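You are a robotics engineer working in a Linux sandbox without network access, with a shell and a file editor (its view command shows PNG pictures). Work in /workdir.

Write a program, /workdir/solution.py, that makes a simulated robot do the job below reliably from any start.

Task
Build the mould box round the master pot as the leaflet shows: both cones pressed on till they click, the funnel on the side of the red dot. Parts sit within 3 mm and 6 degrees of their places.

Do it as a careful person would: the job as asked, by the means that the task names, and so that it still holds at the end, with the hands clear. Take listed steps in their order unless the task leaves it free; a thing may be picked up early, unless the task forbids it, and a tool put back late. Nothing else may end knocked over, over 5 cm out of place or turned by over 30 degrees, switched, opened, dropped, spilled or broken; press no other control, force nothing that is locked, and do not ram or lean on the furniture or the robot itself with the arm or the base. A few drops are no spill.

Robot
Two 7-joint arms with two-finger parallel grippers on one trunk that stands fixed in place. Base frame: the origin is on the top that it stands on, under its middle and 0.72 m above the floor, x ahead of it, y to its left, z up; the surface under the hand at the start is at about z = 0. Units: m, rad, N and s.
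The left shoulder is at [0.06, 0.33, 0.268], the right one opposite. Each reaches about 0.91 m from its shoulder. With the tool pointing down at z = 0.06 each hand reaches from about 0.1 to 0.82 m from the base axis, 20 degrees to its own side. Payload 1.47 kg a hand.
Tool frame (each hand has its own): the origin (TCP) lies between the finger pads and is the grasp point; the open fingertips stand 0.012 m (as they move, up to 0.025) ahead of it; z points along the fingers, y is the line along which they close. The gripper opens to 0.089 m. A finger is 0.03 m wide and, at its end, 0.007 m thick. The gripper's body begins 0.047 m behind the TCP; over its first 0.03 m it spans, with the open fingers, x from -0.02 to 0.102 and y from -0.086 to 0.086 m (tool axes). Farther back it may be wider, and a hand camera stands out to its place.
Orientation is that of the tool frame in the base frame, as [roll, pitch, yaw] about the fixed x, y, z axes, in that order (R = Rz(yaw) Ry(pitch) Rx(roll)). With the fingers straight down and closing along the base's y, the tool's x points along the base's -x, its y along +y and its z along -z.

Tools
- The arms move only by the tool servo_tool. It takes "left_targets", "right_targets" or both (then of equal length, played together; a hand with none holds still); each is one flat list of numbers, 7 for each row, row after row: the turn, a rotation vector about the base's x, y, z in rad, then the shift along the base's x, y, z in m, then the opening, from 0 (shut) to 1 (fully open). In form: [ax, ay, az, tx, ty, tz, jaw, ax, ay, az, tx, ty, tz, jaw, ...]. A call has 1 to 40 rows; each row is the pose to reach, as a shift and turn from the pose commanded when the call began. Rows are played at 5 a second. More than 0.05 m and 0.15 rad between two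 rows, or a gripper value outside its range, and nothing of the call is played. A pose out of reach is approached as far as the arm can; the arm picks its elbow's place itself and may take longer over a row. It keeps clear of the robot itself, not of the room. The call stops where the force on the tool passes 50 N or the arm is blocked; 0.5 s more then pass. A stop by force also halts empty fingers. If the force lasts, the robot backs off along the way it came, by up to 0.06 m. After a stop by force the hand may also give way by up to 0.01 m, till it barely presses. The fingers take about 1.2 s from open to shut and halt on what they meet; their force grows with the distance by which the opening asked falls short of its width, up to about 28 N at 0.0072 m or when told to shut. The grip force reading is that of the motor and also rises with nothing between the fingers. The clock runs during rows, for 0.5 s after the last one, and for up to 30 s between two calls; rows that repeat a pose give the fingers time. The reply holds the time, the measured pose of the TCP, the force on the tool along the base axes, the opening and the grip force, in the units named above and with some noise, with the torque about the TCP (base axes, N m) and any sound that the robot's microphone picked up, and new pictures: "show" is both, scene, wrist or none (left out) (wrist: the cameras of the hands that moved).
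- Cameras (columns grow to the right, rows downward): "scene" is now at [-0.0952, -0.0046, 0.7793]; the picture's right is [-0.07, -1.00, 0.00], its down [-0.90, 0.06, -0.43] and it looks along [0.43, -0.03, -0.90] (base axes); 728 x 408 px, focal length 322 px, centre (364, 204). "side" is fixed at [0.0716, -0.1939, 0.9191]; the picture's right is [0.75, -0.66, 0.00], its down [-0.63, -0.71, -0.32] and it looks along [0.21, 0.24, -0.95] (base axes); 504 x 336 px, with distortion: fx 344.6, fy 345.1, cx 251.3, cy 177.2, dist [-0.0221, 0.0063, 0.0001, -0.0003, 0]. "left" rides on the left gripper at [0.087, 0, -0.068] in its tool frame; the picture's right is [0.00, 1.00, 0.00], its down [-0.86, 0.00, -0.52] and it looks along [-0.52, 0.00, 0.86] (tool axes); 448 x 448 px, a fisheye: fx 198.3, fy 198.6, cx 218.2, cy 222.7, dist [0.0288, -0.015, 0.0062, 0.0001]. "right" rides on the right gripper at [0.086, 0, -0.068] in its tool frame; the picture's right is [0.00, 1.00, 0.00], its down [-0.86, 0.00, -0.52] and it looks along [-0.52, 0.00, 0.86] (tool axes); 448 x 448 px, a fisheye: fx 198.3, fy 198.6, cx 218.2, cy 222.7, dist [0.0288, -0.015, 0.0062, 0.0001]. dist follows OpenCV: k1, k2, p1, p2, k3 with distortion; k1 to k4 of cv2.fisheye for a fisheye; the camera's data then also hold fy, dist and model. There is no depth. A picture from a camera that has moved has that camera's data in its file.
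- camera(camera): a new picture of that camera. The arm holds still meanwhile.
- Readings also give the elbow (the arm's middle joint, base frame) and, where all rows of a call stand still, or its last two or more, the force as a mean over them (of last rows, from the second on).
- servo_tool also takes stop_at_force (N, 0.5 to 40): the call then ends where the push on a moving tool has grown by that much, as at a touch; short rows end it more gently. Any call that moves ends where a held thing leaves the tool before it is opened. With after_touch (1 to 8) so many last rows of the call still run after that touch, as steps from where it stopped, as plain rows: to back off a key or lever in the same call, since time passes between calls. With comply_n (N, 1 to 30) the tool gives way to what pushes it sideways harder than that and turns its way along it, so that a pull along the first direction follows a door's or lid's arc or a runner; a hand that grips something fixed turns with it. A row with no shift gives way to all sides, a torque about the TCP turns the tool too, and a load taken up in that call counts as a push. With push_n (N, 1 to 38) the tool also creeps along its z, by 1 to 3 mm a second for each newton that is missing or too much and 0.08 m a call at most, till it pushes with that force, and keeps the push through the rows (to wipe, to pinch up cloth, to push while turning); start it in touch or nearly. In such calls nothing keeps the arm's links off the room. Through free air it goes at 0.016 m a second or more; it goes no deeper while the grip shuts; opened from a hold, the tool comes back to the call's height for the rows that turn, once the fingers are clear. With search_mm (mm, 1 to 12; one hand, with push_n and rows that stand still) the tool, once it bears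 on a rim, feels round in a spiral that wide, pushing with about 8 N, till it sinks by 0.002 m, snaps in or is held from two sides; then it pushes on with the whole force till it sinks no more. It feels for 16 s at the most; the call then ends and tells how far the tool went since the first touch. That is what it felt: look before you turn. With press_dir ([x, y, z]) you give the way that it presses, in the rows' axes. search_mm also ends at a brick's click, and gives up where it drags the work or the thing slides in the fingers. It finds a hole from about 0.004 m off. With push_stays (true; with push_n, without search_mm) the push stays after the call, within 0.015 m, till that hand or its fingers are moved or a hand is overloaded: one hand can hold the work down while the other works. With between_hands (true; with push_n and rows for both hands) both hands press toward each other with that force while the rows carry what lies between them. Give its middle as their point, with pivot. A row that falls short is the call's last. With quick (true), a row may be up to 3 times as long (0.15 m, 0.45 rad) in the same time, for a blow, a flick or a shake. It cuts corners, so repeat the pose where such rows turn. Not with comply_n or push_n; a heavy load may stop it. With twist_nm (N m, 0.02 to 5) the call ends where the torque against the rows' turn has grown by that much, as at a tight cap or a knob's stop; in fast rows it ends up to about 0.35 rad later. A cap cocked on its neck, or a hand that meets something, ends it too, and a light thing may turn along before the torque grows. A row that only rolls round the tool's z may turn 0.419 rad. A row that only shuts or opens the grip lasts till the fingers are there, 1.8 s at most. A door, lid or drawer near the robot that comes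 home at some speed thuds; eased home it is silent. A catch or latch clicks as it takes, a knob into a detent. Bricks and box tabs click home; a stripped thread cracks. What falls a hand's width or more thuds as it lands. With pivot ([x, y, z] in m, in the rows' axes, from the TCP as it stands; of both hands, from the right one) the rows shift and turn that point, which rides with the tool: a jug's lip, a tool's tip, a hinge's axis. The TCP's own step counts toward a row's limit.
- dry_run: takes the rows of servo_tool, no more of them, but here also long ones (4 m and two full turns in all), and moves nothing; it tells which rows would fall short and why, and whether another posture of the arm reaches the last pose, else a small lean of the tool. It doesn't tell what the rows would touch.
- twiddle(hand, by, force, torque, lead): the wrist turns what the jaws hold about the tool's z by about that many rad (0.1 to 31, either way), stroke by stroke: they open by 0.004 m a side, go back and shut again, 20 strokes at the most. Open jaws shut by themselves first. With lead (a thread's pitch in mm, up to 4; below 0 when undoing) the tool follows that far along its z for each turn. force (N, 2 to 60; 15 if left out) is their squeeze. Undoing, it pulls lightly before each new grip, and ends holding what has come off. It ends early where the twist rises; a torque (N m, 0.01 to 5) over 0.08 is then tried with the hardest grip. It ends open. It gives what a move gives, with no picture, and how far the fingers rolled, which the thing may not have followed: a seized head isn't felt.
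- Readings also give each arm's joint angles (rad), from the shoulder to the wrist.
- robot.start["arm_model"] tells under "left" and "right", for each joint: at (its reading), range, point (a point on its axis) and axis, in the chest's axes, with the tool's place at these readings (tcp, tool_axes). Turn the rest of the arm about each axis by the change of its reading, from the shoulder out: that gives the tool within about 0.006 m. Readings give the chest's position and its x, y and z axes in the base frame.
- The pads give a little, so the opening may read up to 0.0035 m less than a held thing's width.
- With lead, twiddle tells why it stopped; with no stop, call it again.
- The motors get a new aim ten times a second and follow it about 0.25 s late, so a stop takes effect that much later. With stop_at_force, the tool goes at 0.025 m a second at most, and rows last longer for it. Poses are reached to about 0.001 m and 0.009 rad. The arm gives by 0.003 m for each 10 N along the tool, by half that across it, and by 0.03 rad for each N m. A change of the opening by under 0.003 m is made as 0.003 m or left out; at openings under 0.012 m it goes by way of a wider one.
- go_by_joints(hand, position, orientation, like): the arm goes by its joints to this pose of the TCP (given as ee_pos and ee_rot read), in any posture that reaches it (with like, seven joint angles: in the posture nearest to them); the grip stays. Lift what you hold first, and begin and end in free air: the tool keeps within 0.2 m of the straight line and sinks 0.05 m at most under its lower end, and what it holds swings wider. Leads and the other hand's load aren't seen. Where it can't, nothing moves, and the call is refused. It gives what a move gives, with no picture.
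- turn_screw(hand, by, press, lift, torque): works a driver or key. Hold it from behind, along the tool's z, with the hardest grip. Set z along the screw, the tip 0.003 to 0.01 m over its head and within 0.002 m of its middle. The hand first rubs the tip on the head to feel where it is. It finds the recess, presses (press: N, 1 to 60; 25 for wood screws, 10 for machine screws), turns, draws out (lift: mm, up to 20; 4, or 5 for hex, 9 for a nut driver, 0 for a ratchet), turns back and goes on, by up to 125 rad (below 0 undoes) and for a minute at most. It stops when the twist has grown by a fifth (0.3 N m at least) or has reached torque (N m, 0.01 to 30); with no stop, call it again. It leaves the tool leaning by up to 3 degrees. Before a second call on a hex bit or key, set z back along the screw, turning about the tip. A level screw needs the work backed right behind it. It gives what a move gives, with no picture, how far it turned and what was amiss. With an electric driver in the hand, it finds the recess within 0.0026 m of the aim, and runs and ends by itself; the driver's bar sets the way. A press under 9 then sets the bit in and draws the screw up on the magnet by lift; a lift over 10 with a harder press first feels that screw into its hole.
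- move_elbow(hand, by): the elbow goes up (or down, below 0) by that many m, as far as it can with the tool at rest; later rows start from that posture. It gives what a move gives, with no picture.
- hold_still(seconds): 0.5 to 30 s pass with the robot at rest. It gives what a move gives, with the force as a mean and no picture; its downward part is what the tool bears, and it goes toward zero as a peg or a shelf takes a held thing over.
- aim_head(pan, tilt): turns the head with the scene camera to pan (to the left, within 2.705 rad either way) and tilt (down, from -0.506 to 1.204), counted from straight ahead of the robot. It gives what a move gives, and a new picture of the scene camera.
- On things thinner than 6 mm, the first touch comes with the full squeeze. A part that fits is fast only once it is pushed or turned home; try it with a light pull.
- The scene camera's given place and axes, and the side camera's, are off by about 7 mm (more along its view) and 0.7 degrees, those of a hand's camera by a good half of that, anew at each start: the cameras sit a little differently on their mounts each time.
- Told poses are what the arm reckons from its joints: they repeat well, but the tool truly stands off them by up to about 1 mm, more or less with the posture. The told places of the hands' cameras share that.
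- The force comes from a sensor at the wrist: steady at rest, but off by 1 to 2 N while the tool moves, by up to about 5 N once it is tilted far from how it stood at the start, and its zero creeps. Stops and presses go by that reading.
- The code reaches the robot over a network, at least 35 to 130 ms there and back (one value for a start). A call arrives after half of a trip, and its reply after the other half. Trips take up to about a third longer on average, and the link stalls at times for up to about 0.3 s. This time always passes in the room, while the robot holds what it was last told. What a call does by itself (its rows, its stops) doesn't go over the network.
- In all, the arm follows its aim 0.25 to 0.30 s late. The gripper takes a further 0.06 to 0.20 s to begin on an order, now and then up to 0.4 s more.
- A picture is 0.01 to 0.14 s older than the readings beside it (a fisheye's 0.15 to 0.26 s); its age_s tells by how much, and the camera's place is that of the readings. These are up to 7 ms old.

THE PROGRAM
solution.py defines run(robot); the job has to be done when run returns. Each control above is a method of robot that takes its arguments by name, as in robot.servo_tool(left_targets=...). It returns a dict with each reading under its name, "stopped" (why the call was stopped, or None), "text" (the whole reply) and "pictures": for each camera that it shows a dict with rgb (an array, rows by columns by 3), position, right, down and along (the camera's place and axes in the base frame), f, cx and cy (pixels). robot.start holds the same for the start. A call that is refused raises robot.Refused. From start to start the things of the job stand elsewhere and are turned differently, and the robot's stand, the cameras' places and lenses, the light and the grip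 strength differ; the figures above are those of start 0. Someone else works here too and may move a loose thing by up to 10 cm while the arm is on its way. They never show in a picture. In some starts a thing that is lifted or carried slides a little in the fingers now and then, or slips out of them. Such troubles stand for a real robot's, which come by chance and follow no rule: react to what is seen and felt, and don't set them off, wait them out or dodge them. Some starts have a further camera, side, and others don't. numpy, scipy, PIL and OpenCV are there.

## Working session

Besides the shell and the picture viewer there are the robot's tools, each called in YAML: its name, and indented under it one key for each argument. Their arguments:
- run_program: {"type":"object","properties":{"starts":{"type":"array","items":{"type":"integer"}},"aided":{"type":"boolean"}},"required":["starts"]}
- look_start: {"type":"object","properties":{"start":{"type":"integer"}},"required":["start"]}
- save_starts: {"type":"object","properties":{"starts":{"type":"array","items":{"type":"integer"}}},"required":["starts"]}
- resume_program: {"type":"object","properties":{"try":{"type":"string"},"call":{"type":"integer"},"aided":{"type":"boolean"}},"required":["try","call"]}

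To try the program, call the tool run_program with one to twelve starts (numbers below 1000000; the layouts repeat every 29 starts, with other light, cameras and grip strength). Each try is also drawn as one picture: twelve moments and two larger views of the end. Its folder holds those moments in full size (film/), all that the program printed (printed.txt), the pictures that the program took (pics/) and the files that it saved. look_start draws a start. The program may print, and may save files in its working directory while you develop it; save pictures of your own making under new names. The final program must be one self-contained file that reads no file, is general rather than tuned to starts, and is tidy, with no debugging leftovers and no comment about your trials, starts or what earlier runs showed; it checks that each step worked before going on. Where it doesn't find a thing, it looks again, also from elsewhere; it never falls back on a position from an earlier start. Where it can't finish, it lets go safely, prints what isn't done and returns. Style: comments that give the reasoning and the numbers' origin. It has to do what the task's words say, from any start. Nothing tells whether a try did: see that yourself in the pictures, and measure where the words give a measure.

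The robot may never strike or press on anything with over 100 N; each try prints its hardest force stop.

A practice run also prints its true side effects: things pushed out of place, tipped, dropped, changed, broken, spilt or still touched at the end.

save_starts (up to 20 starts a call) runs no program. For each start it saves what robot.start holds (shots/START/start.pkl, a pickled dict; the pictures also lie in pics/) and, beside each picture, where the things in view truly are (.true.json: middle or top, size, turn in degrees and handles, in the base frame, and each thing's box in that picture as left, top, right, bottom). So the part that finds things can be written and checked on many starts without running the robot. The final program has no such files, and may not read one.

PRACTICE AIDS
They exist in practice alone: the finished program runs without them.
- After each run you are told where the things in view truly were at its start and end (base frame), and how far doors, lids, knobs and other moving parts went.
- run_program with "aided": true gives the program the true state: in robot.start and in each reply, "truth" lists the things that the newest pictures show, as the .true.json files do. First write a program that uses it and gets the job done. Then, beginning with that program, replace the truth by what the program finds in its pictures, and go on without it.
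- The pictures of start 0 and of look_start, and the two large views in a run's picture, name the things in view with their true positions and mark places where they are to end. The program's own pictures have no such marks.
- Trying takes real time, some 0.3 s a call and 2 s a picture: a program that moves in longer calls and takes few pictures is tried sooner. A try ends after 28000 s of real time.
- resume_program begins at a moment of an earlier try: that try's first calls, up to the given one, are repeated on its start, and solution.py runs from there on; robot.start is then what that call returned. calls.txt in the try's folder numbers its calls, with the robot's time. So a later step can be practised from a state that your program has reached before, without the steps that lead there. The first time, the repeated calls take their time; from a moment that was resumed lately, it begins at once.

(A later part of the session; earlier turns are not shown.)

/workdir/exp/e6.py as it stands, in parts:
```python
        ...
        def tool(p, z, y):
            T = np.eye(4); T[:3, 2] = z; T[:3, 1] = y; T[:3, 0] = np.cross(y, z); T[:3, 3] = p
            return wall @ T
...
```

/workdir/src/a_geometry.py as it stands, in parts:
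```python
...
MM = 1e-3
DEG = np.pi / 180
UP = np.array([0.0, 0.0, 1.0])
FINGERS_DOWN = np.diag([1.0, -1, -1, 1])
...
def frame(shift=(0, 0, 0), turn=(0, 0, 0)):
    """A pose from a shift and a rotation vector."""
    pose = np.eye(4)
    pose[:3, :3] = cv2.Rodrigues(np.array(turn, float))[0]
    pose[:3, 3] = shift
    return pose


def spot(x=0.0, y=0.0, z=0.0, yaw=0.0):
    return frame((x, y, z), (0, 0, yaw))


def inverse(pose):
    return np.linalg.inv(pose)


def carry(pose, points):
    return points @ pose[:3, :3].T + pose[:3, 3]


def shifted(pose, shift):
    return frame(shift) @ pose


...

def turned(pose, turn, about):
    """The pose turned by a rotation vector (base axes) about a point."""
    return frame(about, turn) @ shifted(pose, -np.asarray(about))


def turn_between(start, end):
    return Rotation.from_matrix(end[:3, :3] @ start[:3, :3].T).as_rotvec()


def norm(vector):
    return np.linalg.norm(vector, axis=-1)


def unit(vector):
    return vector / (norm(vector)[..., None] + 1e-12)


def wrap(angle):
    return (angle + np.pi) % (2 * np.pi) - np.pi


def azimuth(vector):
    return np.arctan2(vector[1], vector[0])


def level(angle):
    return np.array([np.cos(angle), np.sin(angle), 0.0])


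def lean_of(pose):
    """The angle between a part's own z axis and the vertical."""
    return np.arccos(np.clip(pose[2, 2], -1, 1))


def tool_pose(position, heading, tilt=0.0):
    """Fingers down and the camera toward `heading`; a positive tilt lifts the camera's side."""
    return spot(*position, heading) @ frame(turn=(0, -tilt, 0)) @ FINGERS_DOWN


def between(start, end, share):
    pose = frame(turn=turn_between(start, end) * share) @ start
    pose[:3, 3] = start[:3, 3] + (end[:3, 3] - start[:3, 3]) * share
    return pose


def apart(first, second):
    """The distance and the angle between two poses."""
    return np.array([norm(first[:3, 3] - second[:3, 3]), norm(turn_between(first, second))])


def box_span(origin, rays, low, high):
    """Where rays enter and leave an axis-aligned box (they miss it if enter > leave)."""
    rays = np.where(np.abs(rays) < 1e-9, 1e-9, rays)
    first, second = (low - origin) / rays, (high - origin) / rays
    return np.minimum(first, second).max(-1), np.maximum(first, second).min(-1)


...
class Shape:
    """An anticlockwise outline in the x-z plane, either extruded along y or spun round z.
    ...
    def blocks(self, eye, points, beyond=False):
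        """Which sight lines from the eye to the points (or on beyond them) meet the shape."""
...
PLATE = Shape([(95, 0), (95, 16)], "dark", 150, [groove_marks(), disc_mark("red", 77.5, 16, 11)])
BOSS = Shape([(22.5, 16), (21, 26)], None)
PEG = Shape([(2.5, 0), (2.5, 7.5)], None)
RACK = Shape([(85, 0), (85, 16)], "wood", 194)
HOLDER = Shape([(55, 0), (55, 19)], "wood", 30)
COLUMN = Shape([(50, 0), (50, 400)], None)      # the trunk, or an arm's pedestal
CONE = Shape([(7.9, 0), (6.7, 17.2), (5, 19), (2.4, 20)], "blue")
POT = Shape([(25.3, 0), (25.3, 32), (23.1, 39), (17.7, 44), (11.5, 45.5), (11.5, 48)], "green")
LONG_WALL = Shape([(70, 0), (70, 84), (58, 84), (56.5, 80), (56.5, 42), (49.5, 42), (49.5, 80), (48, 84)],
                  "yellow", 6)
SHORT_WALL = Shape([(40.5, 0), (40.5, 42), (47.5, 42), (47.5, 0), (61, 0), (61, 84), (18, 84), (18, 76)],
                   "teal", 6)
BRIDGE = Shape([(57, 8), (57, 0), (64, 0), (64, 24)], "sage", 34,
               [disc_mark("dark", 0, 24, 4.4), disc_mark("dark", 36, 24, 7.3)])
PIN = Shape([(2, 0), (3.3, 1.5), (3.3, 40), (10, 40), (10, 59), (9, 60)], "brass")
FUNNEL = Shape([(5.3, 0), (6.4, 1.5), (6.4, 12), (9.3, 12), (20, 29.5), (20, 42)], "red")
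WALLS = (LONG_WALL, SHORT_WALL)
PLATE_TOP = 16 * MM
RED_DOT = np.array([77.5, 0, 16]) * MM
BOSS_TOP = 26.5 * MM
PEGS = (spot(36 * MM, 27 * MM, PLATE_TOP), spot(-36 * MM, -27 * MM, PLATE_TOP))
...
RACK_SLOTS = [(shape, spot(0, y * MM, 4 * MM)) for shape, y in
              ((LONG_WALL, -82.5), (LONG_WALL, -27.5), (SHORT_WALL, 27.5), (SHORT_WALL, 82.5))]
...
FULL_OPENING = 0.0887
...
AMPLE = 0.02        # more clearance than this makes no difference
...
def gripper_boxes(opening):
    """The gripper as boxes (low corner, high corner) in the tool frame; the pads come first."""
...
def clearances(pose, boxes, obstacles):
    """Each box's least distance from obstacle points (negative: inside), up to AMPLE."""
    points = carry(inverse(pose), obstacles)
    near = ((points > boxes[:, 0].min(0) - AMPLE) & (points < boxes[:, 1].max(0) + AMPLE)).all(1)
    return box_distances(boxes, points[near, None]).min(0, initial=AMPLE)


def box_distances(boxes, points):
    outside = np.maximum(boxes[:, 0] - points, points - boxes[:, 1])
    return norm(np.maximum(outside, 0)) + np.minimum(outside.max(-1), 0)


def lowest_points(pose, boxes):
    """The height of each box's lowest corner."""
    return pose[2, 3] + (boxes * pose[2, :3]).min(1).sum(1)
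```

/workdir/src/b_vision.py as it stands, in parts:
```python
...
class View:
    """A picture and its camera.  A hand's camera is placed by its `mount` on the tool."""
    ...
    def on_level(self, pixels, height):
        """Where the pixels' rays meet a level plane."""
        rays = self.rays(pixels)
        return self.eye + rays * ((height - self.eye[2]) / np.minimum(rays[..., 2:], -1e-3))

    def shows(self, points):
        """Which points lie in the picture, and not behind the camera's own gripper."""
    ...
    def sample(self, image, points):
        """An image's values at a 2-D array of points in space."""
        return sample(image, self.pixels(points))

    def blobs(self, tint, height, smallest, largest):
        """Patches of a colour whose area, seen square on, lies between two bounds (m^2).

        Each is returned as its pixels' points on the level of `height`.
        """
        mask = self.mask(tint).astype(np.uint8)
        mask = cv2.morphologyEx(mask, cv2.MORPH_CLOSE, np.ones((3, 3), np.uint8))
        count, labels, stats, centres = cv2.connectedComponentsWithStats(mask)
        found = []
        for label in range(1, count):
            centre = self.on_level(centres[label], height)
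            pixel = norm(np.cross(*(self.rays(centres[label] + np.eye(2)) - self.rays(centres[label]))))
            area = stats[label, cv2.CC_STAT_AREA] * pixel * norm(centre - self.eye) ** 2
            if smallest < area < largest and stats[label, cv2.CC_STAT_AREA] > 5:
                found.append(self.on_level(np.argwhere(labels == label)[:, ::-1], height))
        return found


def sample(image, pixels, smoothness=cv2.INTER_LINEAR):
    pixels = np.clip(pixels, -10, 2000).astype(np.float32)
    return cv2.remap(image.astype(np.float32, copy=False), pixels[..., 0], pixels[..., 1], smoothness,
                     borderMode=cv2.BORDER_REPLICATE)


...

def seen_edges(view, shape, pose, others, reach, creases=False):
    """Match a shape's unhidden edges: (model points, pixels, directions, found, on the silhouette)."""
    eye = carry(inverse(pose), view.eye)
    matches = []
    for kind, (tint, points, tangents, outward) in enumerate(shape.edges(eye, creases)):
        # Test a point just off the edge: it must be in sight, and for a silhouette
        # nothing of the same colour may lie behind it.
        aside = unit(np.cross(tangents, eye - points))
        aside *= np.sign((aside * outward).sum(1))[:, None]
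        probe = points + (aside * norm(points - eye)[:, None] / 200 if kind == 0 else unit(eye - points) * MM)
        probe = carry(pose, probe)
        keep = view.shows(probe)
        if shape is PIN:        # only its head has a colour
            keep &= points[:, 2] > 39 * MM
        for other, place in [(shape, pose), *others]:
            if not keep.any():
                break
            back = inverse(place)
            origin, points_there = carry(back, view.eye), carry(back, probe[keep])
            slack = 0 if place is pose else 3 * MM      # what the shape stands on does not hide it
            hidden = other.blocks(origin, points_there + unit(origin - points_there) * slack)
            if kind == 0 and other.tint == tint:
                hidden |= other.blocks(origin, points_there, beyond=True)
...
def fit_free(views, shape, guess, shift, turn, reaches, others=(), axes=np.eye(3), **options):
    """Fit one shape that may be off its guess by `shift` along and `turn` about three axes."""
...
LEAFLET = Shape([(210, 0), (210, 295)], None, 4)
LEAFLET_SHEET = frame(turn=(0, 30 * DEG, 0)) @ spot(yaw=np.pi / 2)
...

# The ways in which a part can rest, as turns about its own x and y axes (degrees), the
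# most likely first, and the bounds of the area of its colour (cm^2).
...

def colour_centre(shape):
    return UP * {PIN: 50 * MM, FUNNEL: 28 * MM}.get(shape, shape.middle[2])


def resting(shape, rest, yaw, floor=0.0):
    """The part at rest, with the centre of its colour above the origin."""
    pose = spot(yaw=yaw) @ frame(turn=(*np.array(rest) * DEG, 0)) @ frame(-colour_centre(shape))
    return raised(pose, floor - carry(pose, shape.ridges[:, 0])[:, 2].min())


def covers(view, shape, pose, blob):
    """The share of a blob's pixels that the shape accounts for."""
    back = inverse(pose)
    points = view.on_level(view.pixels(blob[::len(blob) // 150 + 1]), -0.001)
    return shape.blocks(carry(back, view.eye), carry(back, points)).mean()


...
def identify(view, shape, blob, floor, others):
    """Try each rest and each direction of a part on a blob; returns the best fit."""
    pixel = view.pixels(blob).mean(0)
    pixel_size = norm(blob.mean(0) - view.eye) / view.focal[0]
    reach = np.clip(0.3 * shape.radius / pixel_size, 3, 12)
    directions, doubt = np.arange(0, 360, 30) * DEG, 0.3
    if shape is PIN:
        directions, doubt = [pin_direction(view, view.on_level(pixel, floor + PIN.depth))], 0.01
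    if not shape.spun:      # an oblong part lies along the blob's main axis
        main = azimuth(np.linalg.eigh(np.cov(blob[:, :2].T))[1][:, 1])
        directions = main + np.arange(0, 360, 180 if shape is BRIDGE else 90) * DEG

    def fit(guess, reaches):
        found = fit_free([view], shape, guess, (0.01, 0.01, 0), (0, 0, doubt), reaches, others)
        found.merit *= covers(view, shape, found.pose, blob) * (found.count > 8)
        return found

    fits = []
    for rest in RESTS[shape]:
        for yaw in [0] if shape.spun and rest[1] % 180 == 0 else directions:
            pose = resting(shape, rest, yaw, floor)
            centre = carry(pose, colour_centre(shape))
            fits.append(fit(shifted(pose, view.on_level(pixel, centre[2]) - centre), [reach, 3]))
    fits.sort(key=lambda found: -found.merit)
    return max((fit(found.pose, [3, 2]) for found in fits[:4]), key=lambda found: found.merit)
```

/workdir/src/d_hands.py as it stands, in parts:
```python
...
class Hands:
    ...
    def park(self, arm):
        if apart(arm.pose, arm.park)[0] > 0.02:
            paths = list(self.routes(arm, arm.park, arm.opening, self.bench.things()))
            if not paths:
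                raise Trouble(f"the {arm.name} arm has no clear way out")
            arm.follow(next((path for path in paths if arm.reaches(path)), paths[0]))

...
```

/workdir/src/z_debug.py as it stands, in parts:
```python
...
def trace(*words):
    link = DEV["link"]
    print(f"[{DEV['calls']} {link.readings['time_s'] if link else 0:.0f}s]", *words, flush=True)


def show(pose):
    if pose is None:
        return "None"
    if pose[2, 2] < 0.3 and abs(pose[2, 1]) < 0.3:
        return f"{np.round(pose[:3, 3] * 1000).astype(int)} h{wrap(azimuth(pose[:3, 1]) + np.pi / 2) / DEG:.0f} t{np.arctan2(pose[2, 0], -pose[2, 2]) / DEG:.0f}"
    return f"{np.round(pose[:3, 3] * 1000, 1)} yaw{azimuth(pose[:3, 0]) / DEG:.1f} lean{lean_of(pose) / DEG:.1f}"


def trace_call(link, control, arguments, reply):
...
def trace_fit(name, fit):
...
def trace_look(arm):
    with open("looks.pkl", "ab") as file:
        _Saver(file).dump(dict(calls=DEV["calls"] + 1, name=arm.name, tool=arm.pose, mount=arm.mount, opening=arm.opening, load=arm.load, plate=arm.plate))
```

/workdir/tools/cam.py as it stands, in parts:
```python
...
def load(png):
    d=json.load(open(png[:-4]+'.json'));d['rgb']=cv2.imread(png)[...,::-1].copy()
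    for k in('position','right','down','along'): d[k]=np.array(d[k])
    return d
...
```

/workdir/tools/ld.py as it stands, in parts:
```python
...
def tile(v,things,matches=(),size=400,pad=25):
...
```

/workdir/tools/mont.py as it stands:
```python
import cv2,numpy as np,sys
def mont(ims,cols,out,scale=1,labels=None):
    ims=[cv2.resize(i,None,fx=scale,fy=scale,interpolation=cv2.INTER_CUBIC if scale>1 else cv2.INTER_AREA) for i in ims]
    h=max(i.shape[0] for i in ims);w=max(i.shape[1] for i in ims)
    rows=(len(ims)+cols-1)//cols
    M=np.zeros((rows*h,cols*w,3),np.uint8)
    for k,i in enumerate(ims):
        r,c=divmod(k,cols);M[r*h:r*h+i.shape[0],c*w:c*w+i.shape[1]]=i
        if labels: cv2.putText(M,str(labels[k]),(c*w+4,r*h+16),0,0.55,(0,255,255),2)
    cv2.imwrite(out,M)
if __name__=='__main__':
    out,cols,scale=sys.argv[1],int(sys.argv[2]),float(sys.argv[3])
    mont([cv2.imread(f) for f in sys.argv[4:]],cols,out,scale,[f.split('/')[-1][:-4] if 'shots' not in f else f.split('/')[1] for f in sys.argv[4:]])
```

run_program:
  starts: [0]
  aided: true

```text
start 0: the program ran to its end; ended at 92 s after 37 calls; force stops 0; side effects: none; picture: runs/017_start0/film.png
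truly, at the start (base frame, m): master pot middle [0.454, -0.089, 0.024], turned 87.0 degrees; long wall middle [0.257, 0.215, 0.046], turned -90.0 degrees; short wall middle [0.367, 0.215, 0.046], turned -90.0 degrees; long wall middle [0.312, 0.215, 0.046], turned -90.0 degrees; short wall middle [0.422, 0.215, 0.046], turned -90.0 degrees; pouring bridge middle [0.138, -0.078, 0.012], turned 133.0 degrees; weight pin middle [0.281, -0.202, 0.01], turned 63.0 degrees; small funnel middle [0.253, -0.311, 0.021], turned -108.0 degrees; register cone middle [0.308, -0.133, 0.007], turned 166.0 degrees; register cone middle [0.39, -0.146, 0.007], turned 33.0 degrees; mould box leaflet middle [0.635, -0.001, 0.128], turned -91.0 degrees
truly, at the end (base frame, m): master pot middle [0.454, -0.089, 0.024], turned 87.0 degrees; long wall middle [0.257, 0.215, 0.046], turned -90.0 degrees; short wall middle [0.367, 0.215, 0.046], turned -90.0 degrees; long wall middle [0.312, 0.215, 0.046], turned -90.0 degrees; short wall middle [0.422, 0.215, 0.046], turned -90.0 degrees; pouring bridge middle [0.138, -0.078, 0.012], turned 133.0 degrees; weight pin middle [0.281, -0.202, 0.01], turned 63.0 degrees; small funnel middle [0.253, -0.311, 0.021], turned -108.0 degrees; register cone middle [0.308, -0.133, 0.007], turned 166.0 degrees; register cone middle [0.39, -0.146, 0.007], turned 33.0 degrees; sliding pin middle [0.267, -0.57, 0.016], turned -95.0 degrees; sliding pin middle [0.327, -0.57, 0.016], turned -87.0 degrees; sliding pin middle [0.267, -0.515, 0.016], turned -91.0 degrees; votive lid middle [0.34, 0.82, 0.015], turned -70.0 degrees; sliding pin middle [0.327, -0.515, 0.016], turned -83.0 degrees; spiral plate middle [0.296, -0.898, 0.013], turned -100.0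 degrees
park left [190 680 340] h69 t-0 q [-0.31 -0.5  -0.7   2.06 -0.31  1.48  0.28] pred 0.436 [-0.    1.42 -0.02] strain 0.0
park right [ 190 -680  340] h-69 t-0 q [-0.13 -0.58 -0.8   2.05 -0.41  1.52  0.38] pred 0.436 [-0.    1.42  0.01] strain 0.0
A left [305.3   6.4 207.9] yaw0.1 lean135.0 q [ 0.8  -0.44 -0.05  2.72  1.14  0.58 -0.15] pred 0.264 [-1.17  0.6  -0.18] strain 0.0
pre right [ 349.6 -112.9  312.8] yaw0.1 lean135.1 q [ 0.82 -0.73 -0.46  2.58  0.51  0.95  0.17] pred 0.315 [0.84 1.18 0.11] strain 0.0
every row is in reach
B right [350.7 -28.9 228.5] yaw0.1 lean135.1 q [ 1.08 -0.45 -0.47  2.64  0.84  0.59 -0.04] pred 0.295 [1.06 0.76 0.2 ] strain 0.0
None [0.0009569  0.00269441]
pre right [ 349.3 -113.   313.1] yaw-179.7 lean134.8 q [ 1.53 -1.28 -0.96  2.59 -0.48  0.93 -2.2 ] pred 0.314 [ 0.85  1.18 -3.02] strain 3.3
every row is in reach
B right [350.3 -28.5 228.2] yaw179.8 lean134.9 q [ 1.77 -1.   -1.23  2.68 -0.59  0.48 -2.14] pred 0.294 [ 1.07  0.75 -2.95] strain 3.0
None [0.000379   0.00580986]
park right [ 190 -680  340] h-68 t-0 q [-0.2  -0.55 -0.77  2.06 -0.37  1.51  0.34] pred 0.437 [0.   1.43 0.02] strain 0.0
h0 t0 [0.    0.003] left [290  50 250] h0 t-0 q [ 0.48 -0.4   0.35  2.35  0.14  1.18  0.76] pred 0.368 [-0.    1.17  0.88] strain 0.0
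h0 t83 [0.001 0.006] left [290  50 250] h0 t83 q [ 0.21 -1.32  1.4   2.91 -0.36  0.45  1.79] pred 0.246 [1.47 1.5  2.49] strain 3.2
h-140 t83 [0.    0.004] left [290  50 250] h-140 t83 q [ 2.63 -1.18 -1.92  1.8  -2.82 -1.27  1.19] pred 0.403 [-0.99  1.88 -2.54] strain 1.4
h30 t83 [0.001 0.004] left [290  50 250] h30 t83 q [ 1.54  0.09  0.02  2.35 -1.09  1.79  2.53] pred 0.368 [1.08 1.79 2.53] strain 4.7
h60 t83 [0.001 0.007] left [290  49 250] h60 t83 q [ 1.5   0.41 -0.1   1.9  -0.79  2.06  2.55] pred 0.477 [0.81 2.08 2.57] strain 3.6
park left [189 680 340] h69 t0 q [ 0.58 -1.24 -0.87  1.98 -0.93  2.02  0.89] pred 0.435 [-0.    1.42 -0.02] strain 0.0
reset left [190 680 340] h69 t0 q [-1.21 -0.36 -0.    2.08 -0.    1.42 -0.01] pred 0.436 [ 0.    1.42 -0.01] strain 0.0
time_s: 92.1
left_ee_pos: [0.19, 0.68, 0.34]
left_ee_rot: [-3.141, 0.0, 1.203]
left_force: [-0.5, -0.1, 0.1]
left_ft_torque: [0.01, -0.07, 0.0]
left_opening: 0.0847
left_grip_force: 0.1
left_joint ang
```

```bash
cd /workdir && ls runs/017_start0/pics | tail -8; cd runs/017_start0/pics; python ../../../tools/mont.py ../../../view/m.png 2 0.8 $(ls *scene.png | tail -2) $(ls *right.png | tail -2)
```

```text
021_left.json
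021_left.png
029_scene.json
029_scene.png
030_right.json
030_right.png
031_left.json
031_left.png
```

View /workdir/view/m.png

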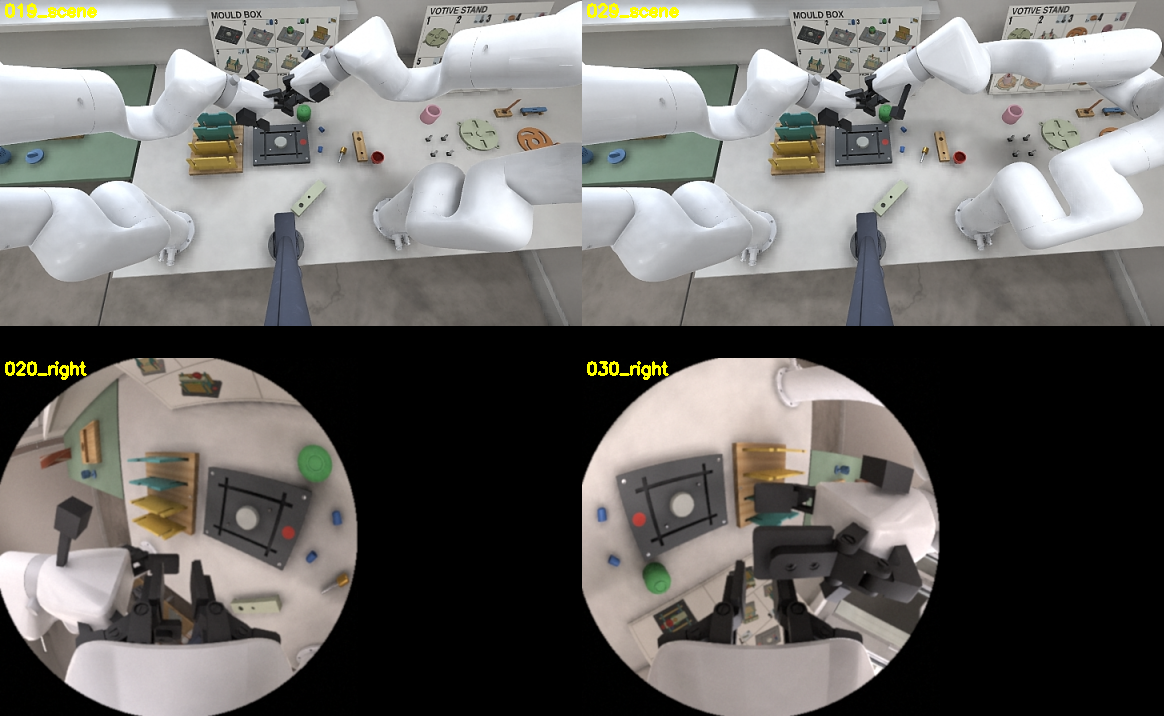

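```bash
cd /workdir && cp -r src src_v1 && python - <<'E'
p='src/a_geometry.py'; s=open(p).read()
s=s.replace('''def turned(pose, turn, about):''','''def backed(tool, distance):
    """A tool pose drawn back as steeply upward as the plane between its pads allows."""
    return shifted(tool, unit(UP - tool[2, 1] * tool[:3, 1]) * distance)


def turned(pose, turn, about):''')
s=s.replace('''RED_DOT = np.array([77.5, 0, 16]) * MM
''','''RED_DOT = Shape([(11, 0), (11, 0.2)], "red"), spot(77.5 * MM, 0, PLATE_TOP)
''')
s=s.rstrip('\n')+'''


def gap_between(first, second):
    """The least distance between two grippers, each given as (pose, opening), up to AMPLE."""
    shares = np.stack(np.meshgrid(*[np.linspace(0, 1, 5)] * 3), -1).reshape(-1, 1, 3)
    gaps = []
    for (pose, opening), (other, other_opening) in ((first, second), (second, first)):
        low, high = gripper_boxes(other_opening).transpose(1, 0, 2)
        points = carry(other, (low + shares * (high - low)).reshape(-1, 3))
        gaps.append(clearances(pose, gripper_boxes(opening), points).min())
    return min(gaps)
'''
open(p,'w').write(s)

p='src/b_vision.py'; s=open(p).read()
s=s.replace('''    def blobs(self, tint, height, smallest, largest):
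        """Patches of a colour whose area, seen square on, lies between two bounds (m^2).

        Each is returned as its pixels' points on the level of `height`.
        """
        mask = self.mask(tint).astype(np.uint8)
        mask = cv2.morphologyEx(mask, cv2.MORPH_CLOSE, np.ones((3, 3), np.uint8))
''','''    def outlines(self, pixels, things):
        """Which pixels lie on the boxes of some things, widened by what their poses may be off."""
        rays, hit = self.rays(pixels), np.zeros(pixels.shape[:-1], bool)
        for shape, pose in things:
            eye = carry(inverse(pose), self.eye)
            margin = MM + 0.01 * norm(eye)
            enter, leave = box_span(eye, rays @ pose[:3, :3], shape.low - margin, shape.high + margin)
            hit |= (enter < leave) & (leave > 0)
        return hit

    def blobs(self, tint, height, smallest, largest, known=()):
        """Patches of a colour, off the known things, with an area between two bounds (m^2).

        Each is returned as its pixels' points on the level of `height`.
        """
        mask = self.mask(tint).astype(np.uint8)
        mask[mask > 0] = ~self.outlines(np.argwhere(mask)[:, ::-1], known)
        mask = cv2.morphologyEx(mask, cv2.MORPH_CLOSE, np.ones((3, 3), np.uint8))
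''')
s=s.replace('''        if shape is PIN:        # only its head has a colour
            keep &= points[:, 2] > 39 * MM
''','''        keep &= coloured(shape, points)
''')
s=s.replace('''def seen_edges(view,''','''def coloured(shape, points):
    """Which of a shape's points have its colour: of the pin, only the head."""
    return points[:, 2] > (39 * MM if shape is PIN else -np.inf)


def seen_edges(view,''')
s=s.replace('''        keep = view.shows(probe)
        keep &= coloured(shape, points)
''','''        keep = view.shows(probe) & coloured(shape, points)
''')
a=s.index("# The ways in which a part can rest"); b=s.index("def colour_centre")
s=s[:a]+'''# The usual ways in which a part rests, as its lean (degrees), the most likely first, and the
# bounds of the area of its colour (cm^2).
RESTS = {CONE: [95, 0], POT: [0], PIN: [90], FUNNEL: [0, 65], BRIDGE: [0],
         LONG_WALL: [0], SHORT_WALL: [0], HOLDER: [0]}
AREAS = {CONE: (0.4, 8), POT: (6, 45), PIN: (0.5, 9), FUNNEL: (3.5, 25), BRIDGE: (8, 80),
         LONG_WALL: (7, 250), SHORT_WALL: (7, 250), HOLDER: (10, 70)}


'''+s[b:]
s=s.replace('''def resting(shape, rest, yaw, floor=0.0):
    """The part at rest, with the centre of its colour above the origin."""
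    pose = spot(yaw=yaw) @ frame(turn=(*np.array(rest) * DEG, 0)) @ frame(-colour_centre(shape))''','''def resting(shape, lean, yaw, floor=0.0):
    """The part at rest, with the centre of its colour above the origin."""
    pose = spot(yaw=yaw) @ frame(turn=(0, lean * DEG, 0)) @ frame(-colour_centre(shape))''')
s=s.replace('''        directions = main + np.arange(0, 360, 180 if shape is BRIDGE else 90) * DEG''','''        directions = main, main + np.pi''')
s=s.replace('''    for rest in RESTS[shape]:
        for yaw in [0] if shape.spun and rest[1] % 180 == 0 else directions:
            pose = resting(shape, rest, yaw, floor)''','''    for lean in RESTS[shape]:
        for yaw in [0] if shape.spun and lean == 0 else directions:
            pose = resting(shape, lean, yaw, floor)''')
s=s.replace("Try each rest and each direction","Try each usual rest and each direction")
s=s.rstrip('\n')+'''


def rough_poses(views, patches, shape, others):
    """Poses in which a part about fills a patch of pixels in each of several pictures.

    A random search: many guesses wander, in ever smaller steps, to where the part's points
    show its colour (or may be hidden) and the patches' sight lines meet the part's box.
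    """
    chance = np.random.default_rng(0)
    points = shape.skin[coloured(shape, shape.skin)] - colour_centre(shape)
    low, high, points = points.min(0), points.max(0), chance.choice(points, 120)
    across = [np.eye(3) - np.outer(ray, ray) for ray in map(View.rays, views, [patch.mean(0) for patch in patches])]
    centre = np.linalg.solve(sum(across), sum(part @ view.eye for part, view in zip(across, views)))
    tall = [thing for thing in others if thing[0] not in (PLATE, RACK, BOSS, PEG)]
    evidence = []
    for view, patch in zip(views, patches):
        grid = np.stack(np.meshgrid(*map(np.arange, view.size)), -1)
        distance = norm(centre - view.eye)
        hidden = view.outlines(grid, tall) | ~view.shows(view.eye + view.rays(grid) * distance)
        gaps = [cv2.distanceTransform(np.uint8(~mask), cv2.DIST_L2, 3) for mask in (view.mask(shape.tint), hidden)]
        evidence.append((view, np.minimum(gaps[0], gaps[1] + 1) * distance / view.focal[0],
                         view.rays(chance.choice(patch, 80))))

    def cost(turns, places):
        cloud = points @ turns.transpose(0, 2, 1) + places[:, None]
        total = np.maximum(-cloud[..., 2].min(1), 0)
        for view, gap, rays in evidence:
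            enter, leave = box_span((view.eye - places)[:, None] @ turns, rays @ turns, low, high)
            total += sample(gap, view.pixels(cloud)).mean(1) + np.clip(enter - leave, 0, 0.4 * shape.radius).mean(1)
        return total

    turns, places = Rotation.random(500, random_state=0).as_matrix(), np.tile(centre, (500, 1))
    costs = cost(turns, places)
    for step in np.geomspace(0.3, 0.01, 90):
        new_turns = Rotation.from_rotvec(chance.normal(0, step, places.shape)).as_matrix() @ turns
        new_places = places + chance.normal(0, step * 0.5 * shape.radius, places.shape)
        new_costs = cost(new_turns, new_places)
        better = new_costs < costs
        turns[better], places[better], costs[better] = new_turns[better], new_places[better], new_costs[better]
        kept = np.argsort(costs)[:max(40, int(len(costs) * 0.96))]
        turns, places, costs = turns[kept], places[kept], costs[kept]
    poses = []
    for turn, place in zip(turns, places):      # keep those that differ by more than half turns
        axes = [2] if shape.spun else [0, 1, 2]
        if all(np.abs((turn * pose[:3, :3]).sum(0))[axes].min() < 0.95 for pose in poses):
            poses.append(frame(place, Rotation.from_matrix(turn).as_rotvec()))
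    flips = np.vstack([np.zeros(3), np.eye(3) * np.pi])[:4 if shape is BRIDGE else 2]
    return [pose @ frame(turn=flip) @ frame(-colour_centre(shape)) for pose in poses[:4] for flip in flips]


def identify_tumbled(views, blobs, shape, likely, others):
    """Find a part's pose, whatever it is, from a blob in each of several pictures; returns the fit.

    The `likely` poses, such as its seat, win unless another fits clearly better.
    """
    def fit(guess, shift, turn, reaches, bonus):
        found = fit_free(views, shape, guess, shift, turn, reaches, others)
        cover = np.mean([covers(view, shape, found.pose, blob) for view, blob in zip(views, blobs)])
        sunk = carry(found.pose, shape.ridges[:, 0])[:, 2].min() < -5 * MM
        found.merit *= cover * bonus * (found.count > 20 and not sunk)
        return found

    patches = [view.pixels(blob) for view, blob in zip(views, blobs)]
    fits = [fit(pose, 0.005, 0.1, [8, 5, 3, 2], 1) for pose in rough_poses(views, patches, shape, others)]
    best = max(fits + [fit(pose, 0.001, 0.01, [4, 3, 2], 1.15) for pose in likely], key=lambda found: found.merit)
    trace("   tumbled:", np.round([found.merit for found in fits], 2), show(best.pose))  #DBG
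    if shape.spun:      # give it the spin that `resting` would
        best.pose = spot(*best.pose[:3, 3], azimuth(best.pose[:3, 2])) @ frame(turn=(0, lean_of(best.pose), 0))
    return best
'''
open(p,'w').write(s)
E
cat > src/c_arm.py <<'E'


# --------------------------------------------------------------------------- the arms

class Trouble(Exception):
    """Something did not go as planned; the message says what."""


class Link:
    """The robot and its latest readings."""

    def __init__(self, robot):
        self.robot, self.readings = robot, dict(robot.start)
        self.clicked = False        # a cone was heard to snap on, and not to pop off since

    def call(self, control, **arguments):
        try:
            reply = getattr(self.robot, control)(**arguments)
        except self.robot.Refused as refusal:
            raise Trouble(f"{control} was refused ({refusal})") from refusal
        if control != "dry_run":
            self.readings.update(reply)
        heard = str(reply.get("heard"))
        self.clicked = "snap" in heard or self.clicked and "pop" not in heard
        trace_call(self, control, arguments, reply)  #DBG
        return reply

    def picture(self, camera):
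        return self.call("camera", camera=camera)["pictures"][camera]


ROW_SHIFT, ROW_TURN, MOST_ROWS = 0.04, 0.125, 40     # a row may make 0.05 m and 0.15 rad at most
HAND_CAMERA = frame((0.0865, 0, -0.068), (0, -31.1 * DEG, 0)) @ spot(yaw=np.pi / 2)     # as described
# From the arm model: shoulder to elbow to wrist, the angle of the forearm's axis to that line,
# and the way on from the wrist, first across the tool's z and then along it, to the TCP.
UPPER_ARM, FOREARM, FOREARM_CRANK, WRIST_LINK, WRIST_BEHIND = 0.298, 0.351, 12.7 * DEG, 0.076, 0.247

# A held part: its pose in the tool frame, and the fingers' opening when they took it.
Load = namedtuple("Load", "shape held width")


def line(start, end, shift=ROW_SHIFT, turn=ROW_TURN):
    """Poses from just after `start` to `end`, a row apart."""
    count = max(1, int(np.ceil((apart(start, end) / (shift, turn)).max())))
    return [between(start, end, (k + 1) / count) for k in range(count)]


class Arm:
    """One arm, moved by absolute poses, with its fingers and its camera."""

    def __init__(self, link, name):
        self.link, self.name = link, name
        self.side = 1 if name == "left" else -1
        self.shoulder = np.array([0.06, 0.33 * self.side, 0.268])
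        # Parked, the hand is beside the work, above everything on the table, and out of the
        # scene camera's way.
        self.park = tool_pose((0.19, 0.68 * self.side, 0.34), 1.2 * self.side)
        self.mount = HAND_CAMERA
        self.jaw = 1.0
        self.aim = None         # the pose last commanded, unless a stop has replaced it
        self.load = None

    def reading(self, key):
        return np.array(self.link.readings[f"{self.name}_{key}"], float)

    @property
    def pose(self):
        return frame(self.reading("ee_pos"), Rotation.from_euler("xyz", self.reading("ee_rot")).as_rotvec())

    @property
    def opening(self):
        return float(self.reading("opening"))

    def rows(self, base, path):
        """The servo's flat list; turns beyond half a turn carry on without a jump."""
        rows, last = [], np.zeros(3)
        for pose in path:
            turn = turn_between(base, pose)
            last = min(turn, turn - 2 * np.pi * unit(turn), key=lambda choice: norm(choice - last))
            rows += [*last, *(pose[:3, 3] - base[:3, 3]), self.jaw]
        return {f"{self.name}_targets": [float(number) for number in rows]}

    def play(self, path, **options):
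        """Follow poses that are a row apart; returns why it stopped, if it did."""
        base = self.pose
        if self.aim is not None and apart(self.aim, base)[0] > 2 * MM:
            # Rows count from the commanded pose, which lies deeper while the tool presses.
            base, path = self.aim, line(self.aim, path[0]) + path[1:]
        while path:
            count = sum(1 for _ in itertools.takewhile(lambda pose: apart(base, pose)[1] < 2.8, path[:MOST_ROWS]))
            reply = self.link.call("servo_tool", **self.rows(base, path[:count]), **options)
            base, path = path[count - 1], path[count:]
            stopped = reply["stopped"] or ("out of reach" if "out of reach" in reply["text"] else None)
            self.aim = None if stopped else base
            if self.load and (abs(self.opening - self.load.width) > 3 * MM or "left the tool" in str(stopped)):
                raise Trouble("it slipped")
            if stopped:
                return stopped
        return None

    def follow(self, path):
        """Move through free air, where any stop is a mishap."""
        stopped = self.play(path)
        if apart(self.pose, path[-1])[0] > (0.003 if stopped else 0.01):
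            raise Trouble(f"the {self.name} arm did not get there ({stopped})")

    def move(self, target, shift=ROW_SHIFT):
        self.follow(line(self.pose, target, shift))

    def settle(self, target):
        """Friction leaves the arm up to a millimetre off, as its readings show: make that up."""
        for _ in range(3):
            if (apart(self.pose, target) < (0.3 * MM, 0.003)).all():
                break
            self.move(target)

    def feel(self, target, force, shift=3 * MM):
        """Move slowly till the target or a touch; tells whether it touched."""
        return bool(self.play(line(self.pose, target, shift), stop_at_force=force))

    def grip(self, opening):
        self.jaw = float(np.clip(opening / FULL_OPENING, 0, 1))
        self.play([self.pose] * 2)

    def look(self):
        """A picture from this hand; it waits a moment, as pictures are up to 0.26 s old."""
        self.play([self.pose])
        trace_look(self)  #DBG
        return View(self.link.picture(self.name), self.pose, self.mount, self.opening)

    def reaches(self, *legs):
        """Ask the robot whether it could follow some paths in turn from where it stands."""
        stride = sum(map(len, legs)) // (MOST_ROWS - len(legs)) + 1
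        path = [pose for leg in legs for pose in leg[::-stride][::-1]]
        try:
            return "every row is in reach" in self.link.call("dry_run", **self.rows(self.pose, path))["text"]
        except Trouble:
            return False

    def is_wound_up(self):
        """Whether the servo has let the elbow sink aside or flipped the wrist."""
        _, _, upper_twist, _, twist, bend, _ = self.reading("joint angles")
        _, plain_twist, *_ = self.posture(self.pose)
        return abs(upper_twist) > 1.1 or abs(twist * -self.side - plain_twist) > 1.2 or bend < 0.1

    def unwind(self):
        """Go to the parking pose by the joints, into the posture with the elbow straight up."""
        self.aim = None
        self.link.call("go_by_joints", hand=self.name, position=self.park[:3, 3].tolist(),
                       orientation=Rotation.from_matrix(self.park[:3, :3]).as_euler("xyz").tolist(),
                       like=[-1.2, -0.36, 0, 2.08, 0, 1.42, 0])

    def polar(self, tool):
        """A tool pose as radius and bearing from the shoulder, height, roll, and two leans.

        The roll is the heading less the bearing.  It is about what the last joint has to
        give, so a move that changes it evenly never winds that joint past its stop.
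        """
        offset, fingers = tool[:3, 3] - self.shoulder, tool[:3, 2]
        lean = unit(np.cross(fingers, UP)) * np.arccos(np.clip(-fingers[2], -1, 1))
        heading = azimuth((frame(turn=-lean) @ tool)[:3, 0])
        return np.array([norm(offset[:2]), azimuth(offset), tool[2, 3], wrap(heading - azimuth(offset)),
                         *carry(spot(yaw=-heading), lean)[:2]])

    def swing(self, start, end):
        """Poses a row apart on an arc round the shoulder."""
        first, last = self.polar(start), self.polar(end)
        if apart(start, self.pose)[1] < 1e-6:       # near half a turn, only the joint tells which way round
            joint = self.side * self.reading("joint angles")[6]
            first[3] = joint + wrap(first[3] - joint)
        poses = []
        for radius, bearing, height, roll, *lean in np.linspace(first, last, 60):
            position = self.shoulder * (1, 1, 0) + radius * level(bearing) + UP * height
            poses.append(spot(*position, bearing + roll) @ frame(turn=(*lean, 0)) @ FINGERS_DOWN)
        rows = np.cumsum([0] + [(apart(*pair) / (ROW_SHIFT, ROW_TURN)).max() for pair in zip(poses, poses[1:])])
        marks = np.interp(np.linspace(0, rows[-1], int(rows[-1]) + 2)[1:], rows, np.arange(60))
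        return [between(poses[int(mark)], poses[min(int(mark) + 1, 59)], mark % 1) for mark in marks]

    def posture(self, tool):
        """The arm with its elbow up: the wrist's place from the shoulder, and the last three joints."""
        fingers = tool[:3, 2]
        wrist = last_joint = carry(tool, -UP * WRIST_BEHIND) - self.shoulder
        for _ in range(3):
            reach, out = norm(wrist), level(azimuth(wrist))
            cosine = (reach ** 2 + FOREARM ** 2 - UPPER_ARM ** 2) / (2 * reach * FOREARM)
            slope = np.arcsin(wrist[2] / reach) - np.arccos(np.clip(cosine, -1, 1)) - FOREARM_CRANK
            forearm = out * np.cos(slope) + UP * np.sin(slope)
            link = unit(forearm - (forearm @ fingers) * fingers)
            wrist = last_joint - WRIST_LINK * link
        hinge, elbow = unit(np.cross(forearm, fingers)), np.cross(UP, out)
        twist = np.arctan2(np.cross(elbow, hinge) @ forearm, elbow @ hinge)
        return wrist, twist, np.arccos(forearm @ fingers), np.arctan2(link @ tool[:3, 1], link @ tool[:3, 0])

    def strain(self, tool):
        """How awkward a pose is: 0 is easy, from 3 on it is hardly reached.

        The wrist can be 0.14 to 0.65 m from the shoulder, its joints end at about 3 rad, it
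        flips when straight, and the hand has to keep off the trunk and the other arm's pedestal.
        """
        wrist, twist, bend, roll = self.posture(tool)
        hand = carry(tool, -UP * np.array([[0], [0.12], [WRIST_BEHIND]]))[:, :2]
        excess = [(norm(wrist) - 0.6) / 0.02, (0.19 - norm(wrist)) / 0.02, (0.15 - norm(wrist[:2])) / 0.03,
                  (abs(twist) - 1.6) / 0.25, (0.6 - bend) / 0.2, (bend - 2.1) / 0.15, (abs(roll) - 2.2) / 0.25,
                  (0.26 - norm(hand - self.shoulder[:2] * (1, -1)).min()) / 0.03, (0.17 - norm(hand[2])) / 0.03]
        return np.maximum(excess, 0).sum()
E
cat > src/c_bench.py <<'E'


# --------------------------------------------------------------------------- the map

# How well a loose thing is known: as a patch of colour, by a fit, or by a fit from above.
# From the side, a lying cone can have the outline of a standing one.
GLIMPSED, FITTED, SURE = range(3)


class Loose:
    """A loose thing as last seen."""

    def __init__(self, shape, pose, grade=GLIMPSED):
        self.shape, self.pose, self.grade = shape, pose, grade

    @property
    def centre(self):
        return carry(self.pose, colour_centre(self.shape))


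KIT = {LONG_WALL: 2, SHORT_WALL: 2, POT: 1, BRIDGE: 1, FUNNEL: 1, CONE: 2, PIN: 1, HOLDER: 1}
# Things that show a part's colour too, if only as a fringe.
ALIKE = {PIN: (RACK, LONG_WALL), HOLDER: (RACK, LONG_WALL, PIN), BRIDGE: (POT, *WALLS), LONG_WALL: (PIN,)}
# Pads and fingers are steered by close measurement and may pass nearer than the rest.
LEEWAY = np.array([5, 5, 3, 3] + [0] * 9) * MM
LEAST_ROOM = 5.5 * MM
LEAST_MERIT = 0.28      # right fits have 0.4 to 0.9, fits to something else about 0.2


class Bench:
    """What is known of the table: the fixed things, the parts built in, the loose things."""

    def __init__(self):
        self.plate = self.rack = self.leaflet = None
        self.built = {}         # by step: (shape, its pose in the plate's frame)
        self.loose = []
        self.tumbled = set()    # the shapes of which one may lie in any way at all

    def on_plate(self):
        """What stands on the plate, in its frame."""
        return [(BOSS, np.eye(4)), *((PEG, peg) for peg in PEGS), *self.built.values()]

    def things(self, without=None):
        """Everything as (shape, pose)."""
        things = [(COLUMN, spot(x, y)) for x, y in ((0, 0), (0.06, 0.33), (0.06, -0.33))]
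        if self.plate is not None:
            things += [(PLATE, self.plate), *((shape, self.plate @ seat) for shape, seat in self.on_plate())]
        if self.rack is not None:
            things.append((RACK, self.rack))
        if self.leaflet is not None:
            things.append((LEAFLET, self.leaflet @ LEAFLET_SHEET))
        return things + [(thing.shape, thing.pose) for thing in self.loose if thing is not without]

    def of(self, shape):
        return [thing for thing in self.loose if thing.shape is shape]

    def free_slots(self, shape):
        """The poses in the rack's empty slots for a wall."""
        slots = [self.rack @ slot for wall, slot in RACK_SLOTS if wall is shape]
        return [slot for slot in slots
                if all(apart(thing.pose, slot)[0] > 0.02 or thing.grade < SURE for thing in self.of(shape))]

    def gaps(self, pose, boxes, things):
        """How far each of some boxes is from the table and from the things."""
        gaps, back = np.minimum(lowest_points(pose, boxes), AMPLE), inverse(pose)
        for shape, place in things:
            if box_distances(boxes, carry(back @ place, shape.middle)).min() < shape.radius + AMPLE:
                gaps = np.minimum(gaps, clearances(inverse(place) @ pose, boxes, shape.skin))
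        return gaps

    def crowding(self, tool, opening, things):
        """A cost that grows as the gripper nears things: 0 with room to spare, inf without room."""
        room = self.gaps(tool, gripper_boxes(opening), things) + LEEWAY
        return np.inf if room.min() < LEAST_ROOM else np.maximum(1 - room / 0.014, 0).sum() * 2

    def floor_under(self, point):
        """The height of the level surface at a point: table, plate, boss or rack."""
        levels = [shape.high[2] for shape, pose in ((PLATE, self.plate), (BOSS, self.plate), (RACK, self.rack))
                  if pose is not None and (np.abs(carry(inverse(pose), point)[:2]) < shape.high[:2]).all()]
        return max(levels, default=0.0)

    def blobs(self, view, shape):
        """The patches of a part's colour that nothing well known accounts for."""
        known = [thing for thing in self.things() if thing[0] in (LEAFLET, *ALIKE.get(shape, ()))]
        known += [(other, self.plate @ seat) for other, seat in (RED_DOT, *self.built.values())
                  if other.tint == shape.tint]
        known += [(shape, thing.pose) for thing in self.of(shape) if thing.grade == SURE]
        height = carry(resting(shape, RESTS[shape][0], 0), colour_centre(shape))[2]
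        blobs = view.blobs(shape.tint, height, *np.array(AREAS[shape]) * 1e-4, known)
        # Beyond these bounds lie the floor, the neighbouring kit and the side table.
        return [blob for blob in blobs
                if abs(blob[:, 1].mean() - self.plate[1, 3]) < 0.47 and -0.03 < blob[:, 0].mean() < 0.75]

    def survey(self, view):
        """Bring the loose things up to date with a picture."""
        for shape, count in KIT.items():
            if shape in WALLS and shape not in self.tumbled:
                continue
            self.loose = [thing for thing in self.loose if not (thing.shape is shape and self.misses(view, thing))]
            for blob in sorted(self.blobs(view, shape), key=len):
                new = self.sighting(view, shape, blob)
                same = [old for old in self.of(shape)
                        if old.grade < SURE and norm(new.centre - old.centre) < max(shape.radius * 0.6, 0.014)]
                if all(new.grade >= old.grade for old in same):
                    self.loose = [thing for thing in self.loose if thing not in same] + [new]
            # With all parts of a kind accounted for, older fits and mere glimpses are mistakes.
            count -= sum(other is shape for other, _ in self.built.values())
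            ranked = sorted(self.of(shape)[::-1], key=lambda thing: -thing.grade)
            if sum(thing.grade > GLIMPSED for thing in ranked) >= count:
                self.loose = [thing for thing in self.loose if thing not in ranked[count:]]

    def sighting(self, view, shape, blob):
        """Fit a patch that is near and well inside the picture; just note any other."""
        pixels = view.pixels(blob)
        floor = self.floor_under(view.on_level(pixels.mean(0), 0.025))
        pose = resting(shape, RESTS[shape][0], azimuth(np.linalg.eigh(np.cov(blob[:, :2].T))[1][:, 1]), floor)
        centre = carry(pose, colour_centre(shape))
        glimpse = Loose(shape, shifted(pose, view.on_level(pixels.mean(0), centre[2]) - centre))
        ring = glimpse.centre + 0.7 * shape.radius * np.array([level(k * np.pi / 4) for k in range(8)])
        if (shape in WALLS or view.bend is None or not view.shows(ring).all()
                or norm(glimpse.centre - view.eye) > 0.15 + 4 * shape.radius):
            return glimpse
        fit = identify(view, shape, blob, floor, self.round_about(shape))
        if fit.merit < LEAST_MERIT:
            return glimpse
        steep = unit(view.eye - glimpse.centre)[2] > np.cos(22 * DEG) and shape not in self.tumbled
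        if steep: trace_fit("sure", fit)  #DBG
        return Loose(shape, fit.pose, SURE if steep else FITTED)

    def round_about(self, shape):
        """Everything but the loose things that might be the very part that is being looked for."""
        doubtful = [thing.pose for thing in self.loose
                    if thing.grade == GLIMPSED or thing.shape is shape and thing.grade < SURE]
        return [thing for thing in self.things() if not any(thing[1] is pose for pose in doubtful)]

    def misses(self, view, thing):
        """Whether a close picture gives a clear sight of a thing's place, and hardly of its colour."""
        if view.bend is None or norm(thing.centre - view.eye) > 0.3:
            return False
        skin = thing.shape.skin[coloured(thing.shape, thing.shape.skin)]
        points = carry(thing.pose, 0.7 * skin[::len(skin) // 40 + 1] + 0.3 * colour_centre(thing.shape))
        clear = view.shows(points)
        for shape, pose in self.things(without=thing):
            clear &= ~shape.blocks(carry(inverse(pose), view.eye), carry(inverse(pose), points))
        return clear.mean() > 0.5 and view.sample(view.mask(thing.shape.tint), points[None, clear]).mean() < 0.15
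E
```

```text
(no output)
```

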